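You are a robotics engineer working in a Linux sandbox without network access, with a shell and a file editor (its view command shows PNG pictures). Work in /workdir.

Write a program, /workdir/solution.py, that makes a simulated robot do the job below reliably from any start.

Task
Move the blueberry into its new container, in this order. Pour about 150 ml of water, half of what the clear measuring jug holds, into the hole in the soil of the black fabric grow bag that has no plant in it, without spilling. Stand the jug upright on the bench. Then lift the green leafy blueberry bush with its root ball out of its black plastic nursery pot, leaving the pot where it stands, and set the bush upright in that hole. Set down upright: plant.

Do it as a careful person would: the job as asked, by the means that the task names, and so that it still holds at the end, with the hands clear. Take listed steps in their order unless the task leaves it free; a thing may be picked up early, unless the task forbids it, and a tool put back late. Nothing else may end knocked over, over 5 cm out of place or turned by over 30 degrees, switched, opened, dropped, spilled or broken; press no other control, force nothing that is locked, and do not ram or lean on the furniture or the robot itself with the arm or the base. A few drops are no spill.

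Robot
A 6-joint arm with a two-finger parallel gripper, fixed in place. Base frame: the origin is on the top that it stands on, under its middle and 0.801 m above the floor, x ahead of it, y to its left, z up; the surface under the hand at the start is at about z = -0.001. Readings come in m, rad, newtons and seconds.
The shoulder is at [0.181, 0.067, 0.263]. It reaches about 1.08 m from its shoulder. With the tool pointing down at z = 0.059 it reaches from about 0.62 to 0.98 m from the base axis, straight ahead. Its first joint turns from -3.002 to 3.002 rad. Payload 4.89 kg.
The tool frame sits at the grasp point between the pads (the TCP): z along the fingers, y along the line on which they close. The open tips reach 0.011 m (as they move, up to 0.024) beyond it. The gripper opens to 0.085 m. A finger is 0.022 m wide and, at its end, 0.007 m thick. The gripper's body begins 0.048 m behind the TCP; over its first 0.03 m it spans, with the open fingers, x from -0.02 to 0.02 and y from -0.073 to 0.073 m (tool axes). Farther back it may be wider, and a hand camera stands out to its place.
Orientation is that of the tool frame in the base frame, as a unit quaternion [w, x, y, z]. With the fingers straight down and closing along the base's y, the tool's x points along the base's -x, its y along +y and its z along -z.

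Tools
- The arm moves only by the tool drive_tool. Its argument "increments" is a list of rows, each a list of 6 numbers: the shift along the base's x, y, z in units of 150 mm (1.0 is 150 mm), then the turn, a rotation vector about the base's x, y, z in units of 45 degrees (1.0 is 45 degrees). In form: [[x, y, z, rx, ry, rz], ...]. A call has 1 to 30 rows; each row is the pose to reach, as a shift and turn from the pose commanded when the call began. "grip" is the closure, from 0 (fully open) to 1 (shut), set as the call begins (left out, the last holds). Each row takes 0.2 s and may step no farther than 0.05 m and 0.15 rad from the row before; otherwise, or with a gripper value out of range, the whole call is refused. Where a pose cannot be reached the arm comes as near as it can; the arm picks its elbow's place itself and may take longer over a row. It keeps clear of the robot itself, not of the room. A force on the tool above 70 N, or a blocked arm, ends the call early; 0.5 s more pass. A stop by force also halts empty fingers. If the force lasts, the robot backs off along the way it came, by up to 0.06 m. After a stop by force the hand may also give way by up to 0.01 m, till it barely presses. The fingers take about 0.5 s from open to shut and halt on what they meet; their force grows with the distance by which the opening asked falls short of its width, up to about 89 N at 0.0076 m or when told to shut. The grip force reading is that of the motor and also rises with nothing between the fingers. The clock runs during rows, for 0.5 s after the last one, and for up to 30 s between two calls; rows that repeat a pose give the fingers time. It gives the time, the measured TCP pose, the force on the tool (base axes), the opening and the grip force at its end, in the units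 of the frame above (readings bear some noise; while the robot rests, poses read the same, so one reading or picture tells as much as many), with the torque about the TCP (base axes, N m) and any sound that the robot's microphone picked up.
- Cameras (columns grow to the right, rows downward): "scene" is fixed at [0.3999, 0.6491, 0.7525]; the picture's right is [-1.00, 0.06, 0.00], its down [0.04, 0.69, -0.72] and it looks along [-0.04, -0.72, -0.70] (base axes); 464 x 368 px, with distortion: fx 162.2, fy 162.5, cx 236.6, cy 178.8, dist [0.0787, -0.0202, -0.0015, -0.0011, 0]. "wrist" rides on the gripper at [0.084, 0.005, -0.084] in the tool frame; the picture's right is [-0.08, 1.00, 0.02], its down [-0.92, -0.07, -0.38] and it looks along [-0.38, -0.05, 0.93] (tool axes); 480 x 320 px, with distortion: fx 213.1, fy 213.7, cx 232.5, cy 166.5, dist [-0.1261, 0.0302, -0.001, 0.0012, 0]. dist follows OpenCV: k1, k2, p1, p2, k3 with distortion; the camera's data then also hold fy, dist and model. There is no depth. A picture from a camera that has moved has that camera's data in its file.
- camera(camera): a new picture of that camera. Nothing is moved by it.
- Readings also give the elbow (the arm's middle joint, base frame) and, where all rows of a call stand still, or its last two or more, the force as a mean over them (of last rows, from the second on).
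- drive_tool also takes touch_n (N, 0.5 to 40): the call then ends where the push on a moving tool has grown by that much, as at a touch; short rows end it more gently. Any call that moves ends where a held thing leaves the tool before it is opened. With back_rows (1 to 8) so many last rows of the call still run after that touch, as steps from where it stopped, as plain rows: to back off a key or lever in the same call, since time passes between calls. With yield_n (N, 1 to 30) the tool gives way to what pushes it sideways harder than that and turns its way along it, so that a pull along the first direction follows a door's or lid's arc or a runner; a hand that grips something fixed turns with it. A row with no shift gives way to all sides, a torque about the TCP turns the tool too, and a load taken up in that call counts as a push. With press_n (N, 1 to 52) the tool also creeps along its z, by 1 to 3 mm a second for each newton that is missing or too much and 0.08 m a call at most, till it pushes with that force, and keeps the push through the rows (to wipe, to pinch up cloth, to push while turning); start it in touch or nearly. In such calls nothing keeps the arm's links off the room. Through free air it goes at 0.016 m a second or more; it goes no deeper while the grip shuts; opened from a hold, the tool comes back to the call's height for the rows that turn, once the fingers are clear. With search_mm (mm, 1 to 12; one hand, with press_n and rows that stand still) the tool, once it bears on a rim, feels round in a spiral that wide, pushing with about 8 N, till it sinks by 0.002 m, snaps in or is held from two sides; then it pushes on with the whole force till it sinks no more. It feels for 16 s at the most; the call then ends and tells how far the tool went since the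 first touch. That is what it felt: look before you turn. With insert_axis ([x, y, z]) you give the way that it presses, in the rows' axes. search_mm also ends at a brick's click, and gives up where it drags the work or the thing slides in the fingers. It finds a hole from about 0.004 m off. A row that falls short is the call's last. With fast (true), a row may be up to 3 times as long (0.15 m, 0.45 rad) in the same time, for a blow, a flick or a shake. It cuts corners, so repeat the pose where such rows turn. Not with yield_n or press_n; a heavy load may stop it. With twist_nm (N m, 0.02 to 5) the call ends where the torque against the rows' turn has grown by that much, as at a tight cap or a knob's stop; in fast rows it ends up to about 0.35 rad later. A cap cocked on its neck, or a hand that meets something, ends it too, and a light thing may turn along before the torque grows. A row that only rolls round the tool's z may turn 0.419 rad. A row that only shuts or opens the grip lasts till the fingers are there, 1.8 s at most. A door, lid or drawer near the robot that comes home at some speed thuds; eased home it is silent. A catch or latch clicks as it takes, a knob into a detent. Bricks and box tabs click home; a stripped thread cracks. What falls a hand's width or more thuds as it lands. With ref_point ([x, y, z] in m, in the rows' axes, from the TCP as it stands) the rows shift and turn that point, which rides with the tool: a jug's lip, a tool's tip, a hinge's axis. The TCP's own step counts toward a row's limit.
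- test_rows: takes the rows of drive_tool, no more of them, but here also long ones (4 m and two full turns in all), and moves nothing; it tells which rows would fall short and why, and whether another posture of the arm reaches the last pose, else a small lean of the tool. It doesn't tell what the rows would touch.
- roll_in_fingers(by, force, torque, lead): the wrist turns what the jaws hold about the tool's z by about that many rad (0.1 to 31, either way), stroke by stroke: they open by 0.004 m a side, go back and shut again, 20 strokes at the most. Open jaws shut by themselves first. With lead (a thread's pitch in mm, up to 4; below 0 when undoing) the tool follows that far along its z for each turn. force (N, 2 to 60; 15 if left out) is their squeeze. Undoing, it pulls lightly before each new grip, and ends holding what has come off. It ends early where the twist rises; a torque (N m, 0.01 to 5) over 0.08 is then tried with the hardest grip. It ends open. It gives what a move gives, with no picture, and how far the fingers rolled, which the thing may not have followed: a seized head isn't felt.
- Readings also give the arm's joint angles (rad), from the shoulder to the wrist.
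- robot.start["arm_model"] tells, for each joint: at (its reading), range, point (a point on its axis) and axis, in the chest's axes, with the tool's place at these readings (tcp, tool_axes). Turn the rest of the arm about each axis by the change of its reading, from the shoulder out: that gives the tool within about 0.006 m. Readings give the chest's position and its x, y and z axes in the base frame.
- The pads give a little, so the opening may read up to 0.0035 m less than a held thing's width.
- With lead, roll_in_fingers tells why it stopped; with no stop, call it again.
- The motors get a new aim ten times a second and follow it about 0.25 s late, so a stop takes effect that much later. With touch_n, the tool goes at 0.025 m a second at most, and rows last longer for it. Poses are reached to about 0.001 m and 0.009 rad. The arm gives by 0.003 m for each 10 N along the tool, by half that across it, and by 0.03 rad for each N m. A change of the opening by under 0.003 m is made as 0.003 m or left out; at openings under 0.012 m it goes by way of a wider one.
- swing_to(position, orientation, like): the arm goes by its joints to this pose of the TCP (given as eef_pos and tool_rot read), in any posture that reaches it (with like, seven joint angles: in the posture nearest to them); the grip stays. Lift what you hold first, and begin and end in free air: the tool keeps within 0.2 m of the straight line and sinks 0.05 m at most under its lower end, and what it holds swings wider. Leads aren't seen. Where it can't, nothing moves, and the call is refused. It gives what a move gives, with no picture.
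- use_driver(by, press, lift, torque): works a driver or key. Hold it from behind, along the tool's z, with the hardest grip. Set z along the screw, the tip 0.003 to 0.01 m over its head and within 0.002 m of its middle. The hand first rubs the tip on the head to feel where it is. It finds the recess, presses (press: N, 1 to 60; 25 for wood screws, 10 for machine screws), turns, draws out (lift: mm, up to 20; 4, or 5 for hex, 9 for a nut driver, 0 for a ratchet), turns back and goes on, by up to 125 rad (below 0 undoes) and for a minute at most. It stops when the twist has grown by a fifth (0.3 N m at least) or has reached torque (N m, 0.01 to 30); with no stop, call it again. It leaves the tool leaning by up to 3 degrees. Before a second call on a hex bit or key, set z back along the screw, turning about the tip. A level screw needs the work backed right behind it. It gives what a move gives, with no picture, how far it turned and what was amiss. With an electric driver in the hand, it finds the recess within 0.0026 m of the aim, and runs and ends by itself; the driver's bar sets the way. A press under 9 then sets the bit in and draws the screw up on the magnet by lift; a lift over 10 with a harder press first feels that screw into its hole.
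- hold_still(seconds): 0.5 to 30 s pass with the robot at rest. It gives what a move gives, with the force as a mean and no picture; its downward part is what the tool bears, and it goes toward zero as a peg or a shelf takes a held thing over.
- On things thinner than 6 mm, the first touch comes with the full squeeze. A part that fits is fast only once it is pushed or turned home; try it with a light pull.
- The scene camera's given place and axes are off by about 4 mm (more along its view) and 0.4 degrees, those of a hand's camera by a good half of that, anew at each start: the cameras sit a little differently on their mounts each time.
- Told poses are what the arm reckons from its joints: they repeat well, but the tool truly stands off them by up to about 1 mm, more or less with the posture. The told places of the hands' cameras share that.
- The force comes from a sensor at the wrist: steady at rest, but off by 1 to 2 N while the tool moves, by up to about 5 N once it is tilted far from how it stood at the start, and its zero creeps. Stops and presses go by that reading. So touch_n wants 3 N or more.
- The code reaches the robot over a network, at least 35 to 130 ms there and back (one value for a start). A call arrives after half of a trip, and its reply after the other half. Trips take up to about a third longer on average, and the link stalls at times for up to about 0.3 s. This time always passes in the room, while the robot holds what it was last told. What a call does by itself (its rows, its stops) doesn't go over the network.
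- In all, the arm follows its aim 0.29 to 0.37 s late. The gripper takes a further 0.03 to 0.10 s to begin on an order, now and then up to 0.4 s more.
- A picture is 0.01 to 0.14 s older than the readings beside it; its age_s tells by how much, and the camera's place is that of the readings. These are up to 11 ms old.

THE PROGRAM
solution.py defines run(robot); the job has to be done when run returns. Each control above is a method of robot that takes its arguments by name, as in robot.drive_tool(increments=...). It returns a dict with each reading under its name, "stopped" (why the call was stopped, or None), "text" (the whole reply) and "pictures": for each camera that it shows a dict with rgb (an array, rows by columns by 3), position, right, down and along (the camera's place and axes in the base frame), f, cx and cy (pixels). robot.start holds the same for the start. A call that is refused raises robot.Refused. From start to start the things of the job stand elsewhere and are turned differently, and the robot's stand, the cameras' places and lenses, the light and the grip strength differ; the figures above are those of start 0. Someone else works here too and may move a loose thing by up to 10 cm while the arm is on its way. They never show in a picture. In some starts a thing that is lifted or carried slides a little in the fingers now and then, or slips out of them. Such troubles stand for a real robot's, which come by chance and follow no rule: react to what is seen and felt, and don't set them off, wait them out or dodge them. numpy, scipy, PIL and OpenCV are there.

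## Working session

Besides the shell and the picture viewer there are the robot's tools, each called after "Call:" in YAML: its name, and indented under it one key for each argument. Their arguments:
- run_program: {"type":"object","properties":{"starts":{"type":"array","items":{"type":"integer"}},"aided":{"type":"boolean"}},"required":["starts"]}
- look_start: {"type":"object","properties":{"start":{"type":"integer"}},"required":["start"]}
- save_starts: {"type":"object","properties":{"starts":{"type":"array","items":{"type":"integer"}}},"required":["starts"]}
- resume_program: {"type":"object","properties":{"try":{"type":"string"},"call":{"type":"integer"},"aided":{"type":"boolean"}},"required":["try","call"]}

Start 0 reads:
clock: 0.0
eef_pos: [0.4202, -0.3708, 0.5035]
tool_rot: [0.0, 0.0, 1.0, 0.0]
wrist_force: [0.0, 0.0, 0.0]
moment: [0.0, 0.0, 0.0]
finger_gap: 0.0851
gripper_force: 0.1
joint angles: [-1.063, 0.028, 0.0, 1.396, 1.422, 1.571, -1.063]
elbow: [0.0719, -0.0071, 0.6879]
chest position: [0.0001, 0.0001, 0.2629]
chest axes: [[1.0, 0.0, 0.0], [0.0, 1.0, 0.0], [0.0, 0.0, 1.0]]
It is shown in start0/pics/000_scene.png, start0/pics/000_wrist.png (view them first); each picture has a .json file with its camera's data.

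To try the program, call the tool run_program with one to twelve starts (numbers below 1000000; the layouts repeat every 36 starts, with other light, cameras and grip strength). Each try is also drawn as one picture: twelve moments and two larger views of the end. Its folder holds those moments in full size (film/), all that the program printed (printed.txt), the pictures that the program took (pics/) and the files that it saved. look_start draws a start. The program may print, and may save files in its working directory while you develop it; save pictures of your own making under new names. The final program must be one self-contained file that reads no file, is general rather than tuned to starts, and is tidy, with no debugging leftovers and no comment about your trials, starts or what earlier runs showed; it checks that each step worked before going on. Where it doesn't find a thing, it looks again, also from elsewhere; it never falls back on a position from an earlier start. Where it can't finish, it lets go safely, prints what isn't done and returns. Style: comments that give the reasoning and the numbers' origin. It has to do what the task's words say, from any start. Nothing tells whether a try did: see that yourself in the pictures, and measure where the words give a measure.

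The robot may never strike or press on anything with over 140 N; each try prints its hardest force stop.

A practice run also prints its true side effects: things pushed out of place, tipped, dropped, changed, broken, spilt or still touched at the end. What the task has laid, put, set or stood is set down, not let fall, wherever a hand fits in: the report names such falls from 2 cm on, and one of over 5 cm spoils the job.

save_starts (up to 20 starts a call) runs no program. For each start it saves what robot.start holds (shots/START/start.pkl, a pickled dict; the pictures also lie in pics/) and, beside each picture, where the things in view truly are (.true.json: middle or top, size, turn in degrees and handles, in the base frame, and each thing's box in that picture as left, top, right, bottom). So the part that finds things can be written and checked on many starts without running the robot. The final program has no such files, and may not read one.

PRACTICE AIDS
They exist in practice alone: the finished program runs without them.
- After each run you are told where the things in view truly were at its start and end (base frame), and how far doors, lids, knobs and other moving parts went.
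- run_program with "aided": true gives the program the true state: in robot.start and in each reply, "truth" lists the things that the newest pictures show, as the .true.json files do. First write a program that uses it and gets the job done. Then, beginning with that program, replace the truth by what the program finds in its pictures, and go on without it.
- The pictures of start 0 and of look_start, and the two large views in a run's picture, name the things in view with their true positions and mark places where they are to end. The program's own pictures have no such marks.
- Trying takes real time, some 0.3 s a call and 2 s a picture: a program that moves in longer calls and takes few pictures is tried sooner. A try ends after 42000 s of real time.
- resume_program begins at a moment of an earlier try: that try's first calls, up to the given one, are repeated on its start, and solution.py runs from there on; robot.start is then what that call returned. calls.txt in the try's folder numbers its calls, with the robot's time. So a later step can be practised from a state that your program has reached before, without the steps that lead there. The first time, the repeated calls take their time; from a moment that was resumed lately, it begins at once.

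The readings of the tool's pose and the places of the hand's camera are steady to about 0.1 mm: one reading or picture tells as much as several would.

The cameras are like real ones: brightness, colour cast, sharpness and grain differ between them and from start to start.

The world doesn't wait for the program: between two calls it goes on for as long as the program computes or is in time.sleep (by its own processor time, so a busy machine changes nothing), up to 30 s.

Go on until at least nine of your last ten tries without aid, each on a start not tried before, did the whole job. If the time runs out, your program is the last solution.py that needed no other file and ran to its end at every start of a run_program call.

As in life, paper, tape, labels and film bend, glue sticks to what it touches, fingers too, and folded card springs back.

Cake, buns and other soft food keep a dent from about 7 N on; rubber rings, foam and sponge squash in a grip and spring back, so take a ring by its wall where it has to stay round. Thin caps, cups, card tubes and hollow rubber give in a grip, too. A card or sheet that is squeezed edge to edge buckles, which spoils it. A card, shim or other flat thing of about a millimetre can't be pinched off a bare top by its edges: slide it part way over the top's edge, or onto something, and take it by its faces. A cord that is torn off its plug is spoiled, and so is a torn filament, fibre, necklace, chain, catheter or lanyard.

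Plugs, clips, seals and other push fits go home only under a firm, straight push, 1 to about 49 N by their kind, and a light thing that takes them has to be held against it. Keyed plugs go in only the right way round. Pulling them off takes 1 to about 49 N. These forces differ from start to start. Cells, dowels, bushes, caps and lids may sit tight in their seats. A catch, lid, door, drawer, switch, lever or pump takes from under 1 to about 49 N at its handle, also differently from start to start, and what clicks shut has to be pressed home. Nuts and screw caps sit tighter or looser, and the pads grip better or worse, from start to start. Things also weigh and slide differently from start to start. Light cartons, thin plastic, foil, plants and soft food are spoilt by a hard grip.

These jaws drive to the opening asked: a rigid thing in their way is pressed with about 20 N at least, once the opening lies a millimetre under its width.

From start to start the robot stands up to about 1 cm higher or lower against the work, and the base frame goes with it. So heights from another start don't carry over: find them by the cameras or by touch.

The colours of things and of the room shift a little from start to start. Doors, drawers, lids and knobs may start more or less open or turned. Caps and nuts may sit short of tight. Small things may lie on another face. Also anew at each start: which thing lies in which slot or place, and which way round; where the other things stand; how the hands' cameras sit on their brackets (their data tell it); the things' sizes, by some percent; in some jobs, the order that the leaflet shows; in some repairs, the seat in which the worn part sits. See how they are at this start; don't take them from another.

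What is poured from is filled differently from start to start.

```bash
cd /workdir && ls -laR . | head -50 && cat start0/pics/*.json && nproc && free -g && python3 -c "import cv2, numpy, scipy; print(cv2.__version__, numpy.__version__, scipy.__version__)"
```

```text
.:
total 16
drwxr-xr-x  4 agent agent 4096 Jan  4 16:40 .
drwxr-xr-x 22 root  root  4096 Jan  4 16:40 ..
drwxr-xr-x  2 agent agent 4096 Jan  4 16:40 pics
drwxr-xr-x  3 agent agent 4096 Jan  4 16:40 start0

./pics:
total 8
drwxr-xr-x 2 agent agent 4096 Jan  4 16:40 .
drwxr-xr-x 4 agent agent 4096 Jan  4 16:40 ..

./start0:
total 12
drwxr-xr-x 3 agent agent 4096 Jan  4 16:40 .
drwxr-xr-x 4 agent agent 4096 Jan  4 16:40 ..
drwxr-xr-x 2 agent agent 4096 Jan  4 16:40 pics

./start0/pics:
total 516
drwxr-xr-x 2 agent agent   4096 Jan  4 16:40 .
drwxr-xr-x 3 agent agent   4096 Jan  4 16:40 ..
-rw-r--r-- 1 agent agent    277 Jan  1  1970 000_scene.json
-rw-r--r-- 1 agent agent 246734 Jan  1  1970 000_scene.png
-rw-r--r-- 1 agent agent    276 Jan  1  1970 000_wrist.json
-rw-r--r-- 1 agent agent 261950 Jan  1  1970 000_wrist.png
{"position": [0.3999, 0.6491, 0.7525], "right": [-0.9981, 0.0611, 0.0], "down": [0.0425, 0.6944, -0.7183], "along": [-0.0439, -0.717, -0.6957], "f": 162.2, "cx": 236.6, "cy": 178.8, "fy": 162.5, "dist": [0.0787, -0.0202, -0.0015, -0.0011, 0], "model": "radial", "age_s": 0.028}{"position": [0.3342, -0.3656, 0.5879], "right": [0.0842, 0.9963, -0.0154], "down": [0.9222, -0.072, 0.3798], "along": [0.3772, -0.0462, -0.925], "f": 213.1, "cx": 232.5, "cy": 166.5, "fy": 213.7, "dist": [-0.1261, 0.0302, -0.001, 0.0012, 0], "model": "radial", "age_s": 0.03}2
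               total        used        free      shared  buff/cache   available
Mem:               3           0           3           0           0           3
Swap:              0           0           0
4.12.0 2.3.5 1.16.1
```

View /workdir/start0/pics/000_scene.png

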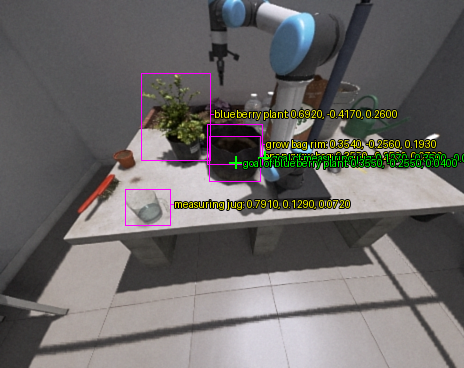

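View /workdir/start0/pics/000_wrist.png

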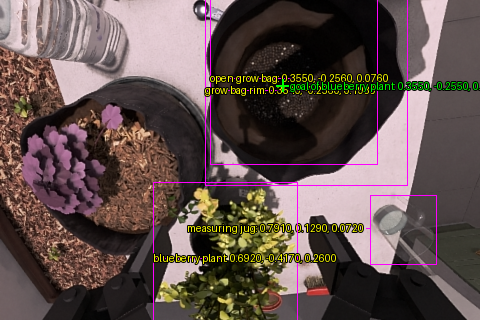

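Call:
save_starts:
  starts: [0,1,2,3,4,5,6,7,8,9,10,11,12,13,14,15,16,17,18,19]

```text
shots/0: start.pkl, pics/000_scene.true.json, pics/000_wrist.true.json
shots/1: start.pkl, pics/000_scene.true.json, pics/000_wrist.true.json
shots/2: start.pkl, pics/000_scene.true.json, pics/000_wrist.true.json
shots/3: start.pkl, pics/000_scene.true.json, pics/000_wrist.true.json
shots/4: start.pkl, pics/000_scene.true.json, pics/000_wrist.true.json
shots/5: start.pkl, pics/000_scene.true.json, pics/000_wrist.true.json
shots/6: start.pkl, pics/000_scene.true.json, pics/000_wrist.true.json
shots/7: start.pkl, pics/000_scene.true.json, pics/000_wrist.true.json
shots/8: start.pkl, pics/000_scene.true.json, pics/000_wrist.true.json
shots/9: start.pkl, pics/000_scene.true.json, pics/000_wrist.true.json
shots/10: start.pkl, pics/000_scene.true.json, pics/000_wrist.true.json
shots/11: start.pkl, pics/000_scene.true.json, pics/000_wrist.true.json
shots/12: start.pkl, pics/000_scene.true.json, pics/000_wrist.true.json
shots/13: start.pkl, pics/000_scene.true.json, pics/000_wrist.true.json
shots/14: start.pkl, pics/000_scene.true.json, pics/000_wrist.true.json
shots/15: start.pkl, pics/000_scene.true.json, pics/000_wrist.true.json
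shots/16: start.pkl, pics/000_scene.true.json, pics/000_wrist.true.json
shots/17: start.pkl, pics/000_scene.true.json, pics/000_wrist.true.json
shots/18: start.pkl, pics/000_scene.true.json, pics/000_wrist.true.json
shots/19: start.pkl, pics/000_scene.true.json, pics/000_wrist.true.json
```

Call:
look_start:
  start: 1

```text
clock: 0.0
eef_pos: [0.4529, -0.1737, 0.5286]
tool_rot: [0.0, 0.0, 1.0, -0.001]
wrist_force: [0.0, 0.0, 0.0]
moment: [0.0, 0.0, 0.0]
finger_gap: 0.085
gripper_force: 0.0
joint angles: [-0.733, -0.175, 0.0, 1.517, 1.344, 1.571, -0.735]
elbow: [0.01, 0.0551, 0.6821]
chest position: [-0.0, 0.0001, 0.2629]
chest axes: [[1.0, -0.0003, 0.0], [0.0003, 1.0, 0.0], [0.0, 0.0, 1.0]]
pictures: runs/002_start1/pics/000_scene.png, runs/002_start1/pics/000_wrist.png
```

Call:
save_starts:
  starts: [20,21,22,23,24,25,26,27,28,29,30,31,32,33,34,35]

```text
shots/20: start.pkl, pics/000_scene.true.json, pics/000_wrist.true.json
shots/21: start.pkl, pics/000_scene.true.json, pics/000_wrist.true.json
shots/22: start.pkl, pics/000_scene.true.json, pics/000_wrist.true.json
shots/23: start.pkl, pics/000_scene.true.json, pics/000_wrist.true.json
shots/24: start.pkl, pics/000_scene.true.json, pics/000_wrist.true.json
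shots/25: start.pkl, pics/000_scene.true.json, pics/000_wrist.true.json
shots/26: start.pkl, pics/000_scene.true.json, pics/000_wrist.true.json
shots/27: start.pkl, pics/000_scene.true.json, pics/000_wrist.true.json
shots/28: start.pkl, pics/000_scene.true.json, pics/000_wrist.true.json
shots/29: start.pkl, pics/000_scene.true.json, pics/000_wrist.true.json
shots/30: start.pkl, pics/000_scene.true.json, pics/000_wrist.true.json
shots/31: start.pkl, pics/000_scene.true.json, pics/000_wrist.true.json
shots/32: start.pkl, pics/000_scene.true.json, pics/000_wrist.true.json
shots/33: start.pkl, pics/000_scene.true.json, pics/000_wrist.true.json
shots/34: start.pkl, pics/000_scene.true.json, pics/000_wrist.true.json
shots/35: start.pkl, pics/000_scene.true.json, pics/000_wrist.true.json
```

```bash
cd /workdir && ls shots/0 shots/0/pics && cat shots/0/pics/000_scene.true.json; echo; cat shots/0/pics/000_wrist.true.json; echo; python3 -c "
import pickle
d=pickle.load(open('shots/0/start.pkl','rb'))
for k,v in d.items():
    if k=='pictures':
        for c,p in v.items(): print(c,{a:(b if a!='rgb' else b.shape) for a,b in p.items()})
    else: print(k,repr(v))
"
```

```text
shots/0:
pics
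start.pkl

shots/0/pics:
000_scene.json
000_scene.png
000_scene.true.json
000_wrist.json
000_wrist.png
000_wrist.true.json
{"time_s": 0.0, "things": [{"name": "measuring jug", "centre": [0.791, 0.129, 0.072], "size": [0.173, 0.12, 0.145], "yaw": 176.0, "tilt": 0, "foot_top_z": [-0.001, 0.144], "handles": [[0.711, 0.135, 0.079]], "box": [125, 189, 170, 225]}, {"name": "open grow bag", "centre": [0.355, -0.256, 0.076], "size": [0.334, 0.335, 0.153], "yaw": -178.0, "tilt": 0, "foot_top_z": [-0.001, 0.154], "box": [209, 136, 260, 181]}, {"name": "potting bench", "top": [0.127, -0.35, -0.001], "size": [2.04, 1.02], "yaw": -178.0}, {"name": "blueberry plant", "centre": [0.692, -0.417, 0.26], "size": [0.357, 0.321, 0.512], "yaw": -178.0, "tilt": 0, "foot_top_z": [0.002, 0.517], "box": [141, 73, 210, 160]}, {"name": "planting hole", "top": [0.355, -0.255, 0.04], "size": [0.2, 0.2], "yaw": -178.0}, {"name": "grow bag rim", "centre": [0.354, -0.256, 0.193], "corners": [[0.401, -0.417, 0.235], [0.515, -0.229, 0.149], [0.367, -0.082, 0.238], [0.187, -0.283, 0.233]], "top_z": 0.246, "box": [207, 124, 262, 164]}]}
{"time_s": 0.0, "things": [{"name": "measuring jug", "centre": [0.791, 0.129, 0.072], "size": [0.173, 0.12, 0.145], "yaw": 176.0, "tilt": 0, "foot_top_z": [-0.001, 0.144], "handles": [[0.711, 0.135, 0.079]], "box": [370, 195, 436, 264]}, {"name": "open grow bag", "centre": [0.355, -0.256, 0.076], "size": [0.334, 0.335, 0.153], "yaw": -178.0, "tilt": 0, "foot_top_z": [-0.001, 0.154], "box": [210, -8, 377, 164]}, {"name": "potting bench", "top": [0.127, -0.35, -0.001], "size": [2.04, 1.02], "yaw": -178.0}, {"name": "blueberry plant", "centre": [0.692, -0.417, 0.26], "size": [0.357, 0.321, 0.512], "yaw": -178.0, "tilt": 0, "foot_top_z": [0.002, 0.517], "box": [153, 182, 297, 339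]}, {"name": "planting hole", "top": [0.355, -0.255, 0.04], "size": [0.2, 0.2], "yaw": -178.0}, {"name": "grow bag rim", "centre": [0.354, -0.256, 0.193], "corners": [[0.401, -0.417, 0.235], [0.515, -0.229, 0.149], [0.367, -0.082, 0.238], [0.187, -0.283, 0.233]], "top_z": 0.246, "box": [205, -10, 407, 185]}]}
stopped None
text 'clock: 0.0\neef_pos: [0.4202, -0.3708, 0.5035]\ntool_rot: [0.0, 0.0, 1.0, 0.0]\nwrist_force: [0.0, 0.0, 0.0]\nmoment: [0.0, 0.0, 0.0]\nfinger_gap: 0.0851\ngripper_force: 0.1\njoint angles: [-1.063, 0.028, 0.0, 1.396, 1.422, 1.571, -1.063]\nelbow: [0.0719, -0.0071, 0.6879]\nchest position: [0.0001, 0.0001, 0.2629]\nchest axes: [[1.0, 0.0, 0.0], [0.0, 1.0, 0.0], [0.0, 0.0, 1.0]]'
clock 0.0
eef_pos [0.4202, -0.3708, 0.5035]
tool_rot [0.0, 0.0, 1.0, 0.0]
wrist_force [0.0, 0.0, 0.0]
moment [0.0, 0.0, 0.0]
finger_gap 0.0851
gripper_force 0.1
joint angles [-1.063, 0.028, 0.0, 1.396, 1.422, 1.571, -1.063]
elbow [0.0719, -0.0071, 0.6879]
chest position [0.0001, 0.0001, 0.2629]
chest axes [[1.0, 0.0, 0.0], [0.0, 1.0, 0.0], [0.0, 0.0, 1.0]]
scene {'position': array([0.3999, 0.6491, 0.7525]), 'right': array([-0.9981,  0.0611,  0.    ]), 'down': array([ 0.0425,  0.6944, -0.7183]), 'along': array([-0.0439, -0.717 , -0.6957]), 'f': 162.2, 'cx': 236.6, 'cy': 178.8, 'fy': 162.5, 'dist': array([ 0.0787, -0.0202, -0.0015, -0.0011,  0.    ]), 'model': 'radial', 'age_s': 0.028, 'rgb': (368, 464, 3)}
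wrist {'position': array([ 0.3342, -0.3656,  0.5879]), 'right': array([ 0.0842,  0.9963, -0.0154]), 'down': array([ 0.9222, -0.072 ,  0.3798]), 'along': array([ 0.3772, -0.0462, -0.925 ]), 'f': 213.1, 'cx': 232.5, 'cy': 166.5, 'fy': 213.7, 'dist': array([-0.1261,  0.0302, -0.001 ,  0.0012,  0.    ]), 'model': 'radial', 'age_s': 0.03, 'rgb': (320, 480, 3)}
arm_model {'at': [-1.06203, 0.0274, 0.0, 1.39557, 1.42244, 1.5708, -1.06256], 'range': [[-2.96706, 2.96706], [-1.65806, 1.95477], [0.0, 0.0], [0.03491, 2.86234], [-1.15192, 4.76475], [-2.96706, 2.96706], [-3.05433, 3.05433]], 'point': [[0.06, 0.0, 0.0], [0.1805, 0.0672, 0.0], [0.1805, 0.0672, 0.0], [0.0718, -0.0068, 0.4249], [0.2607, -0.3454, 0.4826], [0.3716, -0.2835, 0.4826], [0.4202, -0.3708, 0.3826]], 'axis': [[0.0, 0.0, 1.0], [0.8734, 0.4871, 0.0], [0.0, 0.0, 0.0], [0.8734, 0.4871, 0.0], [-0.8734, -0.4871, 0.0], [-0.4871, 0.8734, 0.0005], [-0.0003, 0.0004, -1.0]], 'slides': [False, False, False, False, False, False, False], 'tcp': [0.4202, -0.3708, 0.2405], 'tool_axes': [[-1.0, -0.0006, 0.0003], [-0.0006, 1.0, 0.0004], [-0.0003, 0.0004, -1.0]]}
```

```bash
cd /workdir && mkdir -p dev && cat > dev/lst.py <<'E'
import pickle, json, numpy as np
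for s in range(36):
    d=pickle.load(open(f'shots/{s}/start.pkl','rb'))
    T={}
    for c in ('scene','wrist'):
        for t in json.load(open(f'shots/{s}/pics/000_{c}.true.json'))['things']: T[t['name']]=t
    j=T.get('measuring jug'); p=T.get('blueberry plant'); h=T.get('planting hole'); b=T['potting bench']; r=T.get('grow bag rim'); g=T.get('open grow bag')
    print(s,'eef',d['eef_pos'],'cam',d['pictures']['scene']['position'],d['pictures']['scene']['rgb'].shape,d['pictures']['scene']['f'],d['pictures']['wrist']['rgb'].shape,d['pictures']['wrist']['f'])
    print('   jug',j['centre'],j['size'],j['yaw'],j['handles'],'| plant',p['centre'],p['size'],p['yaw'],p['foot_top_z'])
    print('   hole',h['top'],h['size'],'bag',g['size'],'rimtop',r['top_z'],'bench',b['top'],b['yaw'], [k for k in T if k not in ('measuring jug','blueberry plant','planting hole','potting bench','grow bag rim','open grow bag')])
E
python3 dev/lst.py
cat > dev/mont.py <<'E'
import pickle, numpy as np, cv2
for c in ('scene','wrist'):
  for k in range(3):
    ims=[]
    for s in range(12*k,12*k+12):
        d=pickle.load(open(f'shots/{s}/start.pkl','rb'))
        im=d['pictures'][c]['rgb'][:,:,::-1].copy()
        im=cv2.resize(im,(480,int(480*im.shape[0]/im.shape[1])))
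        cv2.putText(im,str(s),(5,20),0,0.7,(0,255,255),2)
        ims.append(im)
    cv2.imwrite(f'dev/m_{c}{k}.png',np.vstack([np.hstack(ims[i:i+4]) for i in range(0,12,4)]))
E
python3 dev/mont.py
```

```text
0 eef [0.4202, -0.3708, 0.5035] cam [0.3999 0.6491 0.7525] (368, 464, 3) 162.2 (320, 480, 3) 213.1
   jug [0.791, 0.129, 0.072] [0.173, 0.12, 0.145] 176.0 [[0.711, 0.135, 0.079]] | plant [0.692, -0.417, 0.26] [0.357, 0.321, 0.512] -178.0 [0.002, 0.517]
   hole [0.355, -0.255, 0.04] [0.2, 0.2] bag [0.334, 0.335, 0.153] rimtop 0.246 bench [0.127, -0.35, -0.001] -178.0 []Traceback (most recent call last):
  File "/workdir/dev/lst.py", line 7, in <module>
    j=T.get('measuring jug'); p=T.get('blueberry plant'); h=T.get('planting hole'); b=T['potting bench']; r=T.get('grow bag rim'); g=T.get('open grow bag')
                                                                                      ~^^^^^^^^^^^^^^^^^
KeyError: 'potting bench'
```

```bash
cd /workdir && cat > dev/lst.py <<'E'
import pickle, json, numpy as np
from collections import defaultdict
for s in range(36):
    d=pickle.load(open(f'shots/{s}/start.pkl','rb'))
    T=defaultdict(lambda:defaultdict(lambda:None))
    for c in ('scene','wrist'):
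        for t in json.load(open(f'shots/{s}/pics/000_{c}.true.json'))['things']: T[t['name']]=defaultdict(lambda:None,t)
    ex=[k for k in T if k not in ('measuring jug','blueberry plant','planting hole','potting bench','grow bag rim','open grow bag')]
    j=T['measuring jug']; p=T['blueberry plant']; h=T['planting hole']; b=T['potting bench']; r=T['grow bag rim']; g=T['open grow bag']
    print(s,'eef',d['eef_pos'],'cam',d['pictures']['scene']['position'],d['pictures']['scene']['rgb'].shape[:2],d['pictures']['scene']['f'],d['pictures']['wrist']['f'])
    print('   jug',j['centre'],j['size'],j['yaw'],j['handles'],'| plant',p['centre'],p['size'],p['yaw'],p['foot_top_z'])
    print('   hole',h['top'],h['size'],'bag',g['size'],'rimtop',r['top_z'],'bench',b['top'],b['yaw'], ex)
E
python3 dev/lst.py
```

```text
0 eef [0.4202, -0.3708, 0.5035] cam [0.3999 0.6491 0.7525] (368, 464) 162.2 213.1
   jug [0.791, 0.129, 0.072] [0.173, 0.12, 0.145] 176.0 [[0.711, 0.135, 0.079]] | plant [0.692, -0.417, 0.26] [0.357, 0.321, 0.512] -178.0 [0.002, 0.517]
   hole [0.355, -0.255, 0.04] [0.2, 0.2] bag [0.334, 0.335, 0.153] rimtop 0.246 bench [0.127, -0.35, -0.001] -178.0 []
1 eef [0.4529, -0.1737, 0.5286] cam [0.2199 0.6489 0.7482] (368, 464) 217.3 240.8
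   jug [0.927, -0.079, 0.067] [0.173, 0.12, 0.145] -179.0 [[0.847, -0.081, 0.075]] | plant [0.712, -0.504, 0.255] [0.357, 0.321, 0.512] 180.0 [-0.002, 0.513]
   hole [0.383, -0.326, 0.035] [0.2, 0.2] bag [0.334, 0.335, 0.153] rimtop 0.241 bench None None []
2 eef [0.4391, 0.0826, 0.4238] cam [0.2198 0.6491 0.9078] (368, 464) 223.5 222.3
   jug [0.706, 0.03, 0.067] [0.173, 0.12, 0.145] 156.0 [[0.632, 0.062, 0.074]] | plant [0.733, -0.501, 0.255] [0.357, 0.321, 0.512] 178.0 [-0.003, 0.512]
   hole None None bag [0.334, 0.335, 0.153] rimtop None bench [0.176, -0.388, -0.005] 178.0 []
3 eef [0.434, -0.0168, 0.5041] cam [0.2199 0.4991 0.7482] (368, 464) 165.8 216.9
   jug [0.968, -0.043, 0.068] [0.173, 0.12, 0.145] -45.0 [[1.026, -0.1, 0.075]] | plant [0.712, -0.404, 0.255] [0.357, 0.321, 0.512] -178.0 [-0.002, 0.513]
   hole [0.378, -0.238, 0.036] [0.2, 0.2] bag [0.334, 0.335, 0.153] rimtop 0.241 bench [0.149, -0.329, -0.005] -178.0 []
4 eef [0.5285, -0.1872, 0.5135] cam [0.22   0.4991 0.9034] (368, 464) 189.3 236.4
   jug [0.865, -0.063, 0.063] [0.173, 0.12, 0.145] -96.0 [[0.857, -0.143, 0.07]] | plant [0.739, -0.414, 0.251] [0.357, 0.321, 0.512] -176.0 [-0.007, 0.508]
   hole [0.397, -0.264, 0.031] [0.2, 0.2] bag [0.334, 0.335, 0.153] rimtop 0.237 bench [0.172, -0.366, -0.01] -176.0 []
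5 eef [0.4766, -0.1069, 0.4844] cam [0.3999 0.6491 0.7465] (368, 464) 196.4 194.7
   jug [0.774, 0.077, 0.066] [0.173, 0.12, 0.145] 128.0 [[0.724, 0.14, 0.073]] | plant [0.74, -0.365, 0.254] [0.357, 0.321, 0.512] -174.0 [-0.004, 0.511]
   hole [0.393, -0.224, 0.034] [0.2, 0.2] bag [0.334, 0.335, 0.153] rimtop 0.239 bench [0.172, -0.332, -0.007] -174.0 []
6 eef [0.5324, -0.0962, 0.5111] cam [0.2199 0.6491 0.9069] (368, 464) 233.6 269.7
   jug [0.92, 0.146, 0.066] [0.173, 0.12, 0.145] -73.0 [[0.944, 0.069, 0.074]] | plant [0.78, -0.398, 0.254] [0.357, 0.321, 0.512] -175.0 [-0.003, 0.512]
   hole [0.435, -0.252, 0.034] [0.2, 0.2] bag [0.334, 0.335, 0.153] rimtop 0.24 bench [0.213, -0.357, -0.006] -175.0 []
7 eef [0.4736, -0.0149, 0.5345] cam [0.0501 0.649  0.9107] (368, 464) 210.1 227.9
   jug [0.836, 0.006, 0.07] [0.173, 0.12, 0.145] -177.0 [[0.756, 0.002, 0.077]] | plant [0.738, -0.41, 0.258] [0.357, 0.321, 0.512] -174.0 [0.0, 0.515]
   hole [0.391, -0.272, 0.038] [0.2, 0.2] bag [0.334, 0.335, 0.153] rimtop 0.243 bench None None []
8 eef [0.5651, 0.0637, 0.4648] cam [0.2199 0.6488 0.7446] (368, 464) 190.3 238.3
   jug [0.988, -0.206, 0.064] [0.173, 0.12, 0.145] -87.0 [[0.992, -0.286, 0.071]] | plant [0.737, -0.416, 0.251] [0.357, 0.321, 0.512] -178.0 [-0.006, 0.509]
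   hole [0.4, -0.254, 0.032] [0.2, 0.2] bag [0.334, 0.335, 0.153] rimtop None bench [0.173, -0.349, -0.009] -178.0 []
9 eef [0.294, -0.3936, 0.4502] cam [0.4    0.6493 0.9081] (368, 464) 172.7 238.2
   jug [0.84, -0.076, 0.068] [0.173, 0.12, 0.145] -178.0 [[0.76, -0.079, 0.075]] | plant [0.751, -0.354, 0.255] [0.357, 0.321, 0.512] -174.0 [-0.002, 0.513]
   hole [0.404, -0.213, 0.036] [0.2, 0.2] bag [0.334, 0.335, 0.153] rimtop 0.241 bench [0.183, -0.321, -0.005] -174.0 ['bottle cap', 'pouch top', 'sack top']
10 eef [0.499, -0.0353, 0.5035] cam [0.2202 0.6492 0.7472] (368, 464) 162.2 202.4
   jug [0.513, 0.388, 0.067] [0.173, 0.12, 0.145] 117.0 [[0.476, 0.46, 0.074]] | plant [0.9, 0.11, 0.254] [0.357, 0.321, 0.512] -141.0 [-0.003, 0.512]
   hole [0.534, 0.039, 0.034] [0.2, 0.2] bag [0.334, 0.335, 0.153] rimtop 0.24 bench [0.408, -0.173, -0.006] -141.0 ['bottle cap']
11 eef [0.4534, -0.1513, 0.4696] cam [0.22  0.649 0.745] (368, 464) 163.7 245.4
   jug [0.964, 0.088, 0.064] [0.173, 0.12, 0.145] -85.0 [[0.971, 0.008, 0.072]] | plant [0.736, -0.431, 0.252] [0.357, 0.321, 0.512] -178.0 [-0.005, 0.51]
   hole [0.398, -0.27, 0.032] [0.2, 0.2] bag [0.334, 0.335, 0.153] rimtop 0.238 bench [0.171, -0.365, -0.008] -178.0 []
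12 eef [0.3532, -0.4684, 0.4476] cam [0.3998 0.6492 0.9114] (368, 464) 202.2 226.2
   jug [0.815, 0.173, 0.071] [0.173, 0.12, 0.145] 73.0 [[0.839, 0.25, 0.078]] | plant [0.806, -0.351, 0.259] [0.357, 0.321, 0.512] -174.0 [0.001, 0.516]
   hole [0.458, -0.213, 0.039] [0.2, 0.2] bag [0.334, 0.335, 0.153] rimtop 0.244 bench [0.238, -0.323, -0.002] -174.0 ['bottle cap', 'sack top', 'pouch top', 'full water bottle', 'part-used water bottle']
13 eef [0.4142, -0.2515, 0.4546] cam [0.2199 0.649  0.7487] (368, 464) 185.0 245.5
   jug [0.924, -0.01, 0.068] [0.173, 0.12, 0.145] 2.0 [[1.005, -0.007, 0.075]] | plant [0.8, -0.418, 0.256] [0.357, 0.321, 0.512] -174.0 [-0.002, 0.513]
   hole [0.454, -0.276, 0.036] [0.2, 0.2] bag [0.334, 0.335, 0.153] rimtop 0.242 bench [0.232, -0.384, -0.004] -174.0 []
14 eef [0.1794, -0.4333, 0.4399] cam [0.3998 0.4992 0.9071] (368, 464) 201.4 246.5
   jug [0.714, -0.2, 0.067] [0.173, 0.12, 0.145] 158.0 [[0.64, -0.169, 0.074]] | plant [0.662, -0.495, 0.254] [0.357, 0.321, 0.512] 175.0 [-0.003, 0.512]
   hole [0.348, -0.294, 0.034] [0.2, 0.2] bag [0.334, 0.335, 0.153] rimtop 0.24 bench [0.11, -0.36, -0.006] 175.0 ['pouch top', 'sack top', 'mycorrhizae pouch', 'measuring spoon']
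15 eef [0.3808, -0.2667, 0.5122] cam [0.2198 0.649  0.9066] (368, 464) 224.5 237.9
   jug [0.856, -0.064, 0.066] [0.173, 0.12, 0.145] 16.0 [[0.933, -0.042, 0.073]] | plant [0.726, -0.52, 0.254] [0.357, 0.321, 0.512] 175.0 [-0.004, 0.511]
   hole [0.413, -0.317, 0.034] [0.2, 0.2] bag [0.334, 0.335, 0.153] rimtop 0.239 bench None None []
16 eef [0.1733, -0.4269, 0.5162] cam [0.3998 0.6492 0.91  ] (368, 464) 224.8 258.4
   jug [0.807, 0.031, 0.069] [0.173, 0.12, 0.145] -177.0 [[0.726, 0.026, 0.077]] | plant [0.701, -0.395, 0.257] [0.357, 0.321, 0.512] -176.0 [0.0, 0.515]
   hole [0.359, -0.243, 0.037] [0.2, 0.2] bag [0.334, 0.335, 0.153] rimtop 0.243 bench [0.134, -0.344, -0.003] -176.0 ['bottle cap', 'sack top', 'pouch top']
17 eef [0.2735, -0.3875, 0.5207] cam [0.22   0.6491 0.9085] (368, 464) 203.5 227.5
   jug [0.794, 0.017, 0.068] [0.173, 0.12, 0.145] -20.0 [[0.869, -0.01, 0.075]] | plant [0.759, -0.334, 0.256] [0.357, 0.321, 0.512] -174.0 [-0.002, 0.513]
   hole [0.413, -0.192, 0.036] [0.2, 0.2] bag [0.334, 0.335, 0.153] rimtop 0.242 bench [0.192, -0.301, -0.005] -174.0 ['bottle cap', 'sack top', 'pouch top']
18 eef [0.5237, 0.0162, 0.4805] cam [0.2199 0.6491 0.9062] (368, 464) 193.2 226.7
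   jug [0.857, 0.015, 0.066] [0.173, 0.12, 0.145] 120.0 [[0.817, 0.084, 0.073]] | plant [0.697, -0.472, 0.253] [0.357, 0.321, 0.512] 177.0 [-0.004, 0.511]
   hole [0.377, -0.28, 0.034] [0.2, 0.2] bag [0.334, 0.335, 0.153] rimtop 0.239 bench [0.141, -0.353, -0.007] 177.0 []
19 eef [0.3952, -0.2619, 0.5379] cam [0.3999 0.4992 0.9126] (368, 464) 175.0 222.1
   jug [0.676, -0.142, 0.072] [0.173, 0.12, 0.145] 91.0 [[0.675, -0.062, 0.079]] | plant [0.65, -0.531, 0.26] [0.357, 0.321, 0.512] 175.0 [0.002, 0.517]
   hole [0.338, -0.325, 0.04] [0.2, 0.2] bag [0.334, 0.335, 0.153] rimtop 0.246 bench [0.1, -0.388, 0.0] 175.0 []
20 eef [0.473, 0.0124, 0.4323] cam [0.0499 0.649  0.7469] (368, 464) 173.1 237.0
   jug [0.924, -0.004, 0.066] [0.173, 0.12, 0.145] -52.0 [[0.973, -0.068, 0.073]] | plant [0.766, -0.38, 0.254] [0.357, 0.321, 0.512] -175.0 [-0.004, 0.511]
   hole [0.421, -0.236, 0.034] [0.2, 0.2] bag [0.334, 0.335, 0.153] rimtop 0.24 bench None None []
21 eef [0.2547, -0.4001, 0.5072] cam [0.3997 0.4992 0.9125] (368, 464) 186.4 244.4
   jug [0.874, -0.072, 0.072] [0.173, 0.12, 0.145] -93.0 [[0.869, -0.152, 0.079]] | plant [0.68, -0.521, 0.26] [0.357, 0.321, 0.512] 175.0 [0.002, 0.517]
   hole [0.365, -0.32, 0.04] [0.2, 0.2] bag [0.334, 0.335, 0.153] rimtop 0.246 bench [0.127, -0.387, -0.001] 175.0 ['bottle cap']
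22 eef [0.3272, -0.455, 0.4547] cam [0.3997 0.649  0.9126] (368, 464) 227.0 203.3
   jug [0.7, -0.152, 0.072] [0.173, 0.12, 0.145] -16.0 [[0.777, -0.174, 0.079]] | plant [0.662, -0.492, 0.259] [0.357, 0.321, 0.512] 176.0 [0.002, 0.517]
   hole [0.346, -0.293, 0.04] [0.2, 0.2] bag [0.334, 0.335, 0.153] rimtop 0.246 bench [0.109, -0.361, -0.001] 176.0 ['bottle cap']
23 eef [0.2052, -0.488, 0.4705] cam [0.3998 0.4993 0.9048] (368, 464) 171.2 230.8
   jug [0.935, 0.075, 0.064] [0.173, 0.12, 0.145] 112.0 [[0.905, 0.15, 0.072]] | plant [0.746, -0.45, 0.252] [0.357, 0.321, 0.512] 179.0 [-0.005, 0.51]
   hole [0.42, -0.268, 0.032] [0.2, 0.2] bag [0.334, 0.335, 0.153] rimtop 0.238 bench [0.187, -0.348, -0.008] 179.0 ['bottle cap', 'sack top', 'pouch top', 'full water bottle', 'part-used water bottle']
24 eef [0.384, -0.4078, 0.4871] cam [0.22   0.4991 0.7468] (368, 464) 168.3 227.1
   jug [0.728, 0.006, 0.066] [0.173, 0.12, 0.145] -52.0 [[0.778, -0.058, 0.073]] | plant [0.772, -0.421, 0.254] [0.357, 0.321, 0.512] -175.0 [-0.004, 0.511]
   hole [0.429, -0.273, 0.034] [0.2, 0.2] bag [0.334, 0.335, 0.153] rimtop 0.24 bench [0.205, -0.376, -0.006] -175.0 ['bottle cap']
25 eef [0.571, -0.185, 0.4527] cam [0.2197 0.6489 0.7507] (368, 464) 186.0 204.2
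   jug [0.909, -0.116, 0.07] [0.173, 0.12, 0.145] -117.0 [[0.872, -0.187, 0.077]] | plant [0.711, -0.496, 0.258] [0.357, 0.321, 0.512] 173.0 [0.0, 0.515]
   hole [0.404, -0.284, 0.038] [0.2, 0.2] bag [0.334, 0.335, 0.153] rimtop 0.243 bench None None []
26 eef [0.1475, -0.4272, 0.4599] cam [0.3999 0.4993 0.9048] (368, 464) 196.6 242.4
   jug [0.717, 0.023, 0.064] [0.173, 0.12, 0.145] 18.0 [[0.793, 0.047, 0.071]] | plant [0.677, -0.46, 0.252] [0.357, 0.321, 0.512] -180.0 [-0.006, 0.509]
   hole [0.346, -0.286, 0.032] [0.2, 0.2] bag [0.334, 0.335, 0.153] rimtop 0.238 bench [0.115, -0.372, -0.008] -180.0 ['sack top', 'pouch top', 'bottle cap', 'mycorrhizae pouch']
27 eef [0.6241, 0.151, 0.4418] cam [0.0501 0.6491 0.7454] (368, 464) 184.6 210.3
   jug [0.768, 0.131, 0.065] [0.173, 0.12, 0.145] -178.0 [[0.688, 0.127, 0.072]] | plant [0.74, -0.377, 0.252] [0.357, 0.321, 0.512] -175.0 [-0.005, 0.51]
   hole None None bag [0.334, 0.335, 0.153] rimtop None bench None None []
28 eef [0.6049, -0.0031, 0.4503] cam [0.22   0.6491 0.7438] (368, 464) 186.6 213.5
   jug [0.66, 0.095, 0.063] [0.173, 0.12, 0.145] -178.0 [[0.579, 0.092, 0.07]] | plant [0.769, -0.341, 0.251] [0.357, 0.321, 0.512] -175.0 [-0.007, 0.508]
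   hole [0.426, -0.193, 0.031] [0.2, 0.2] bag [0.334, 0.335, 0.153] rimtop 0.237 bench [0.203, -0.297, -0.009] -175.0 []
29 eef [0.3057, -0.3783, 0.5274] cam [0.3998 0.6491 0.7533] (368, 464) 181.7 266.5
   jug [0.765, -0.111, 0.073] [0.173, 0.12, 0.145] -73.0 [[0.789, -0.187, 0.08]] | plant [0.662, -0.455, 0.26] [0.357, 0.321, 0.512] 175.0 [0.003, 0.518]
   hole [0.347, -0.254, 0.04] [0.2, 0.2] bag [0.334, 0.335, 0.153] rimtop 0.246 bench [0.11, -0.32, 0.0] 175.0 ['bottle cap']
30 eef [0.4472, -0.1461, 0.5038] cam [0.2198 0.649  0.9111] (368, 464) 214.8 239.8
   jug [0.879, -0.095, 0.07] [0.173, 0.12, 0.145] -35.0 [[0.945, -0.141, 0.078]] | plant [0.727, -0.528, 0.258] [0.357, 0.321, 0.512] 177.0 [0.001, 0.516]
   hole [0.407, -0.336, 0.038] [0.2, 0.2] bag [0.334, 0.335, 0.153] rimtop 0.244 bench [0.171, -0.409, -0.002] 177.0 []
31 eef [0.5429, -0.0268, 0.5031] cam [0.3997 0.6491 0.7523] (368, 464) 163.3 265.5
   jug [0.614, 0.045, 0.072] [0.173, 0.12, 0.145] -124.0 [[0.569, -0.021, 0.079]] | plant [0.689, -0.45, 0.259] [0.357, 0.321, 0.512] 179.0 [0.002, 0.517]
   hole None None bag [0.334, 0.335, 0.153] rimtop 0.245 bench [0.129, -0.347, -0.001] 179.0 []
32 eef [0.5083, -0.1377, 0.4389] cam [0.2201 0.4993 0.9082] (368, 464) 177.3 214.2
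   jug [0.943, -0.045, 0.068] [0.173, 0.12, 0.145] -5.0 [[1.023, -0.053, 0.075]] | plant [0.716, -0.368, 0.255] [0.357, 0.321, 0.512] -175.0 [-0.002, 0.513]
   hole [0.371, -0.224, 0.036] [0.2, 0.2] bag [0.334, 0.335, 0.153] rimtop 0.241 bench [0.149, -0.33, -0.005] -175.0 []
33 eef [0.4293, 0.0437, 0.505] cam [0.2199 0.4991 0.7497] (368, 464) 166.9 219.1
   jug [0.96, -0.207, 0.069] [0.173, 0.12, 0.145] -6.0 [[1.04, -0.215, 0.076]] | plant [0.646, -0.469, 0.257] [0.357, 0.321, 0.512] 175.0 [-0.001, 0.514]
   hole [0.332, -0.266, 0.037] [0.2, 0.2] bag [0.334, 0.335, 0.153] rimtop None bench [0.094, -0.331, -0.003] 175.0 []
34 eef [0.5444, -0.1328, 0.4983] cam [0.2199 0.649  0.9089] (368, 464) 212.7 237.8
   jug [1.043, -0.067, 0.068] [0.173, 0.12, 0.145] -23.0 [[1.117, -0.099, 0.075]] | plant [0.758, -0.504, 0.256] [0.357, 0.321, 0.512] 178.0 [-0.002, 0.513]
   hole [0.432, -0.321, 0.036] [0.2, 0.2] bag [0.334, 0.335, 0.153] rimtop 0.242 bench [0.199, -0.4, -0.004] 179.0 []
35 eef [0.4458, 0.086, 0.5036] cam [0.05   0.6489 0.748 ] (368, 464) 209.5 219.7
   jug [0.725, 0.013, 0.067] [0.173, 0.12, 0.145] 23.0 [[0.799, 0.045, 0.074]] | plant [0.706, -0.479, 0.255] [0.357, 0.321, 0.512] -179.0 [-0.003, 0.512]
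   hole [0.372, -0.311, 0.035] [0.2, 0.2] bag [0.334, 0.335, 0.153] rimtop None bench None None []
```

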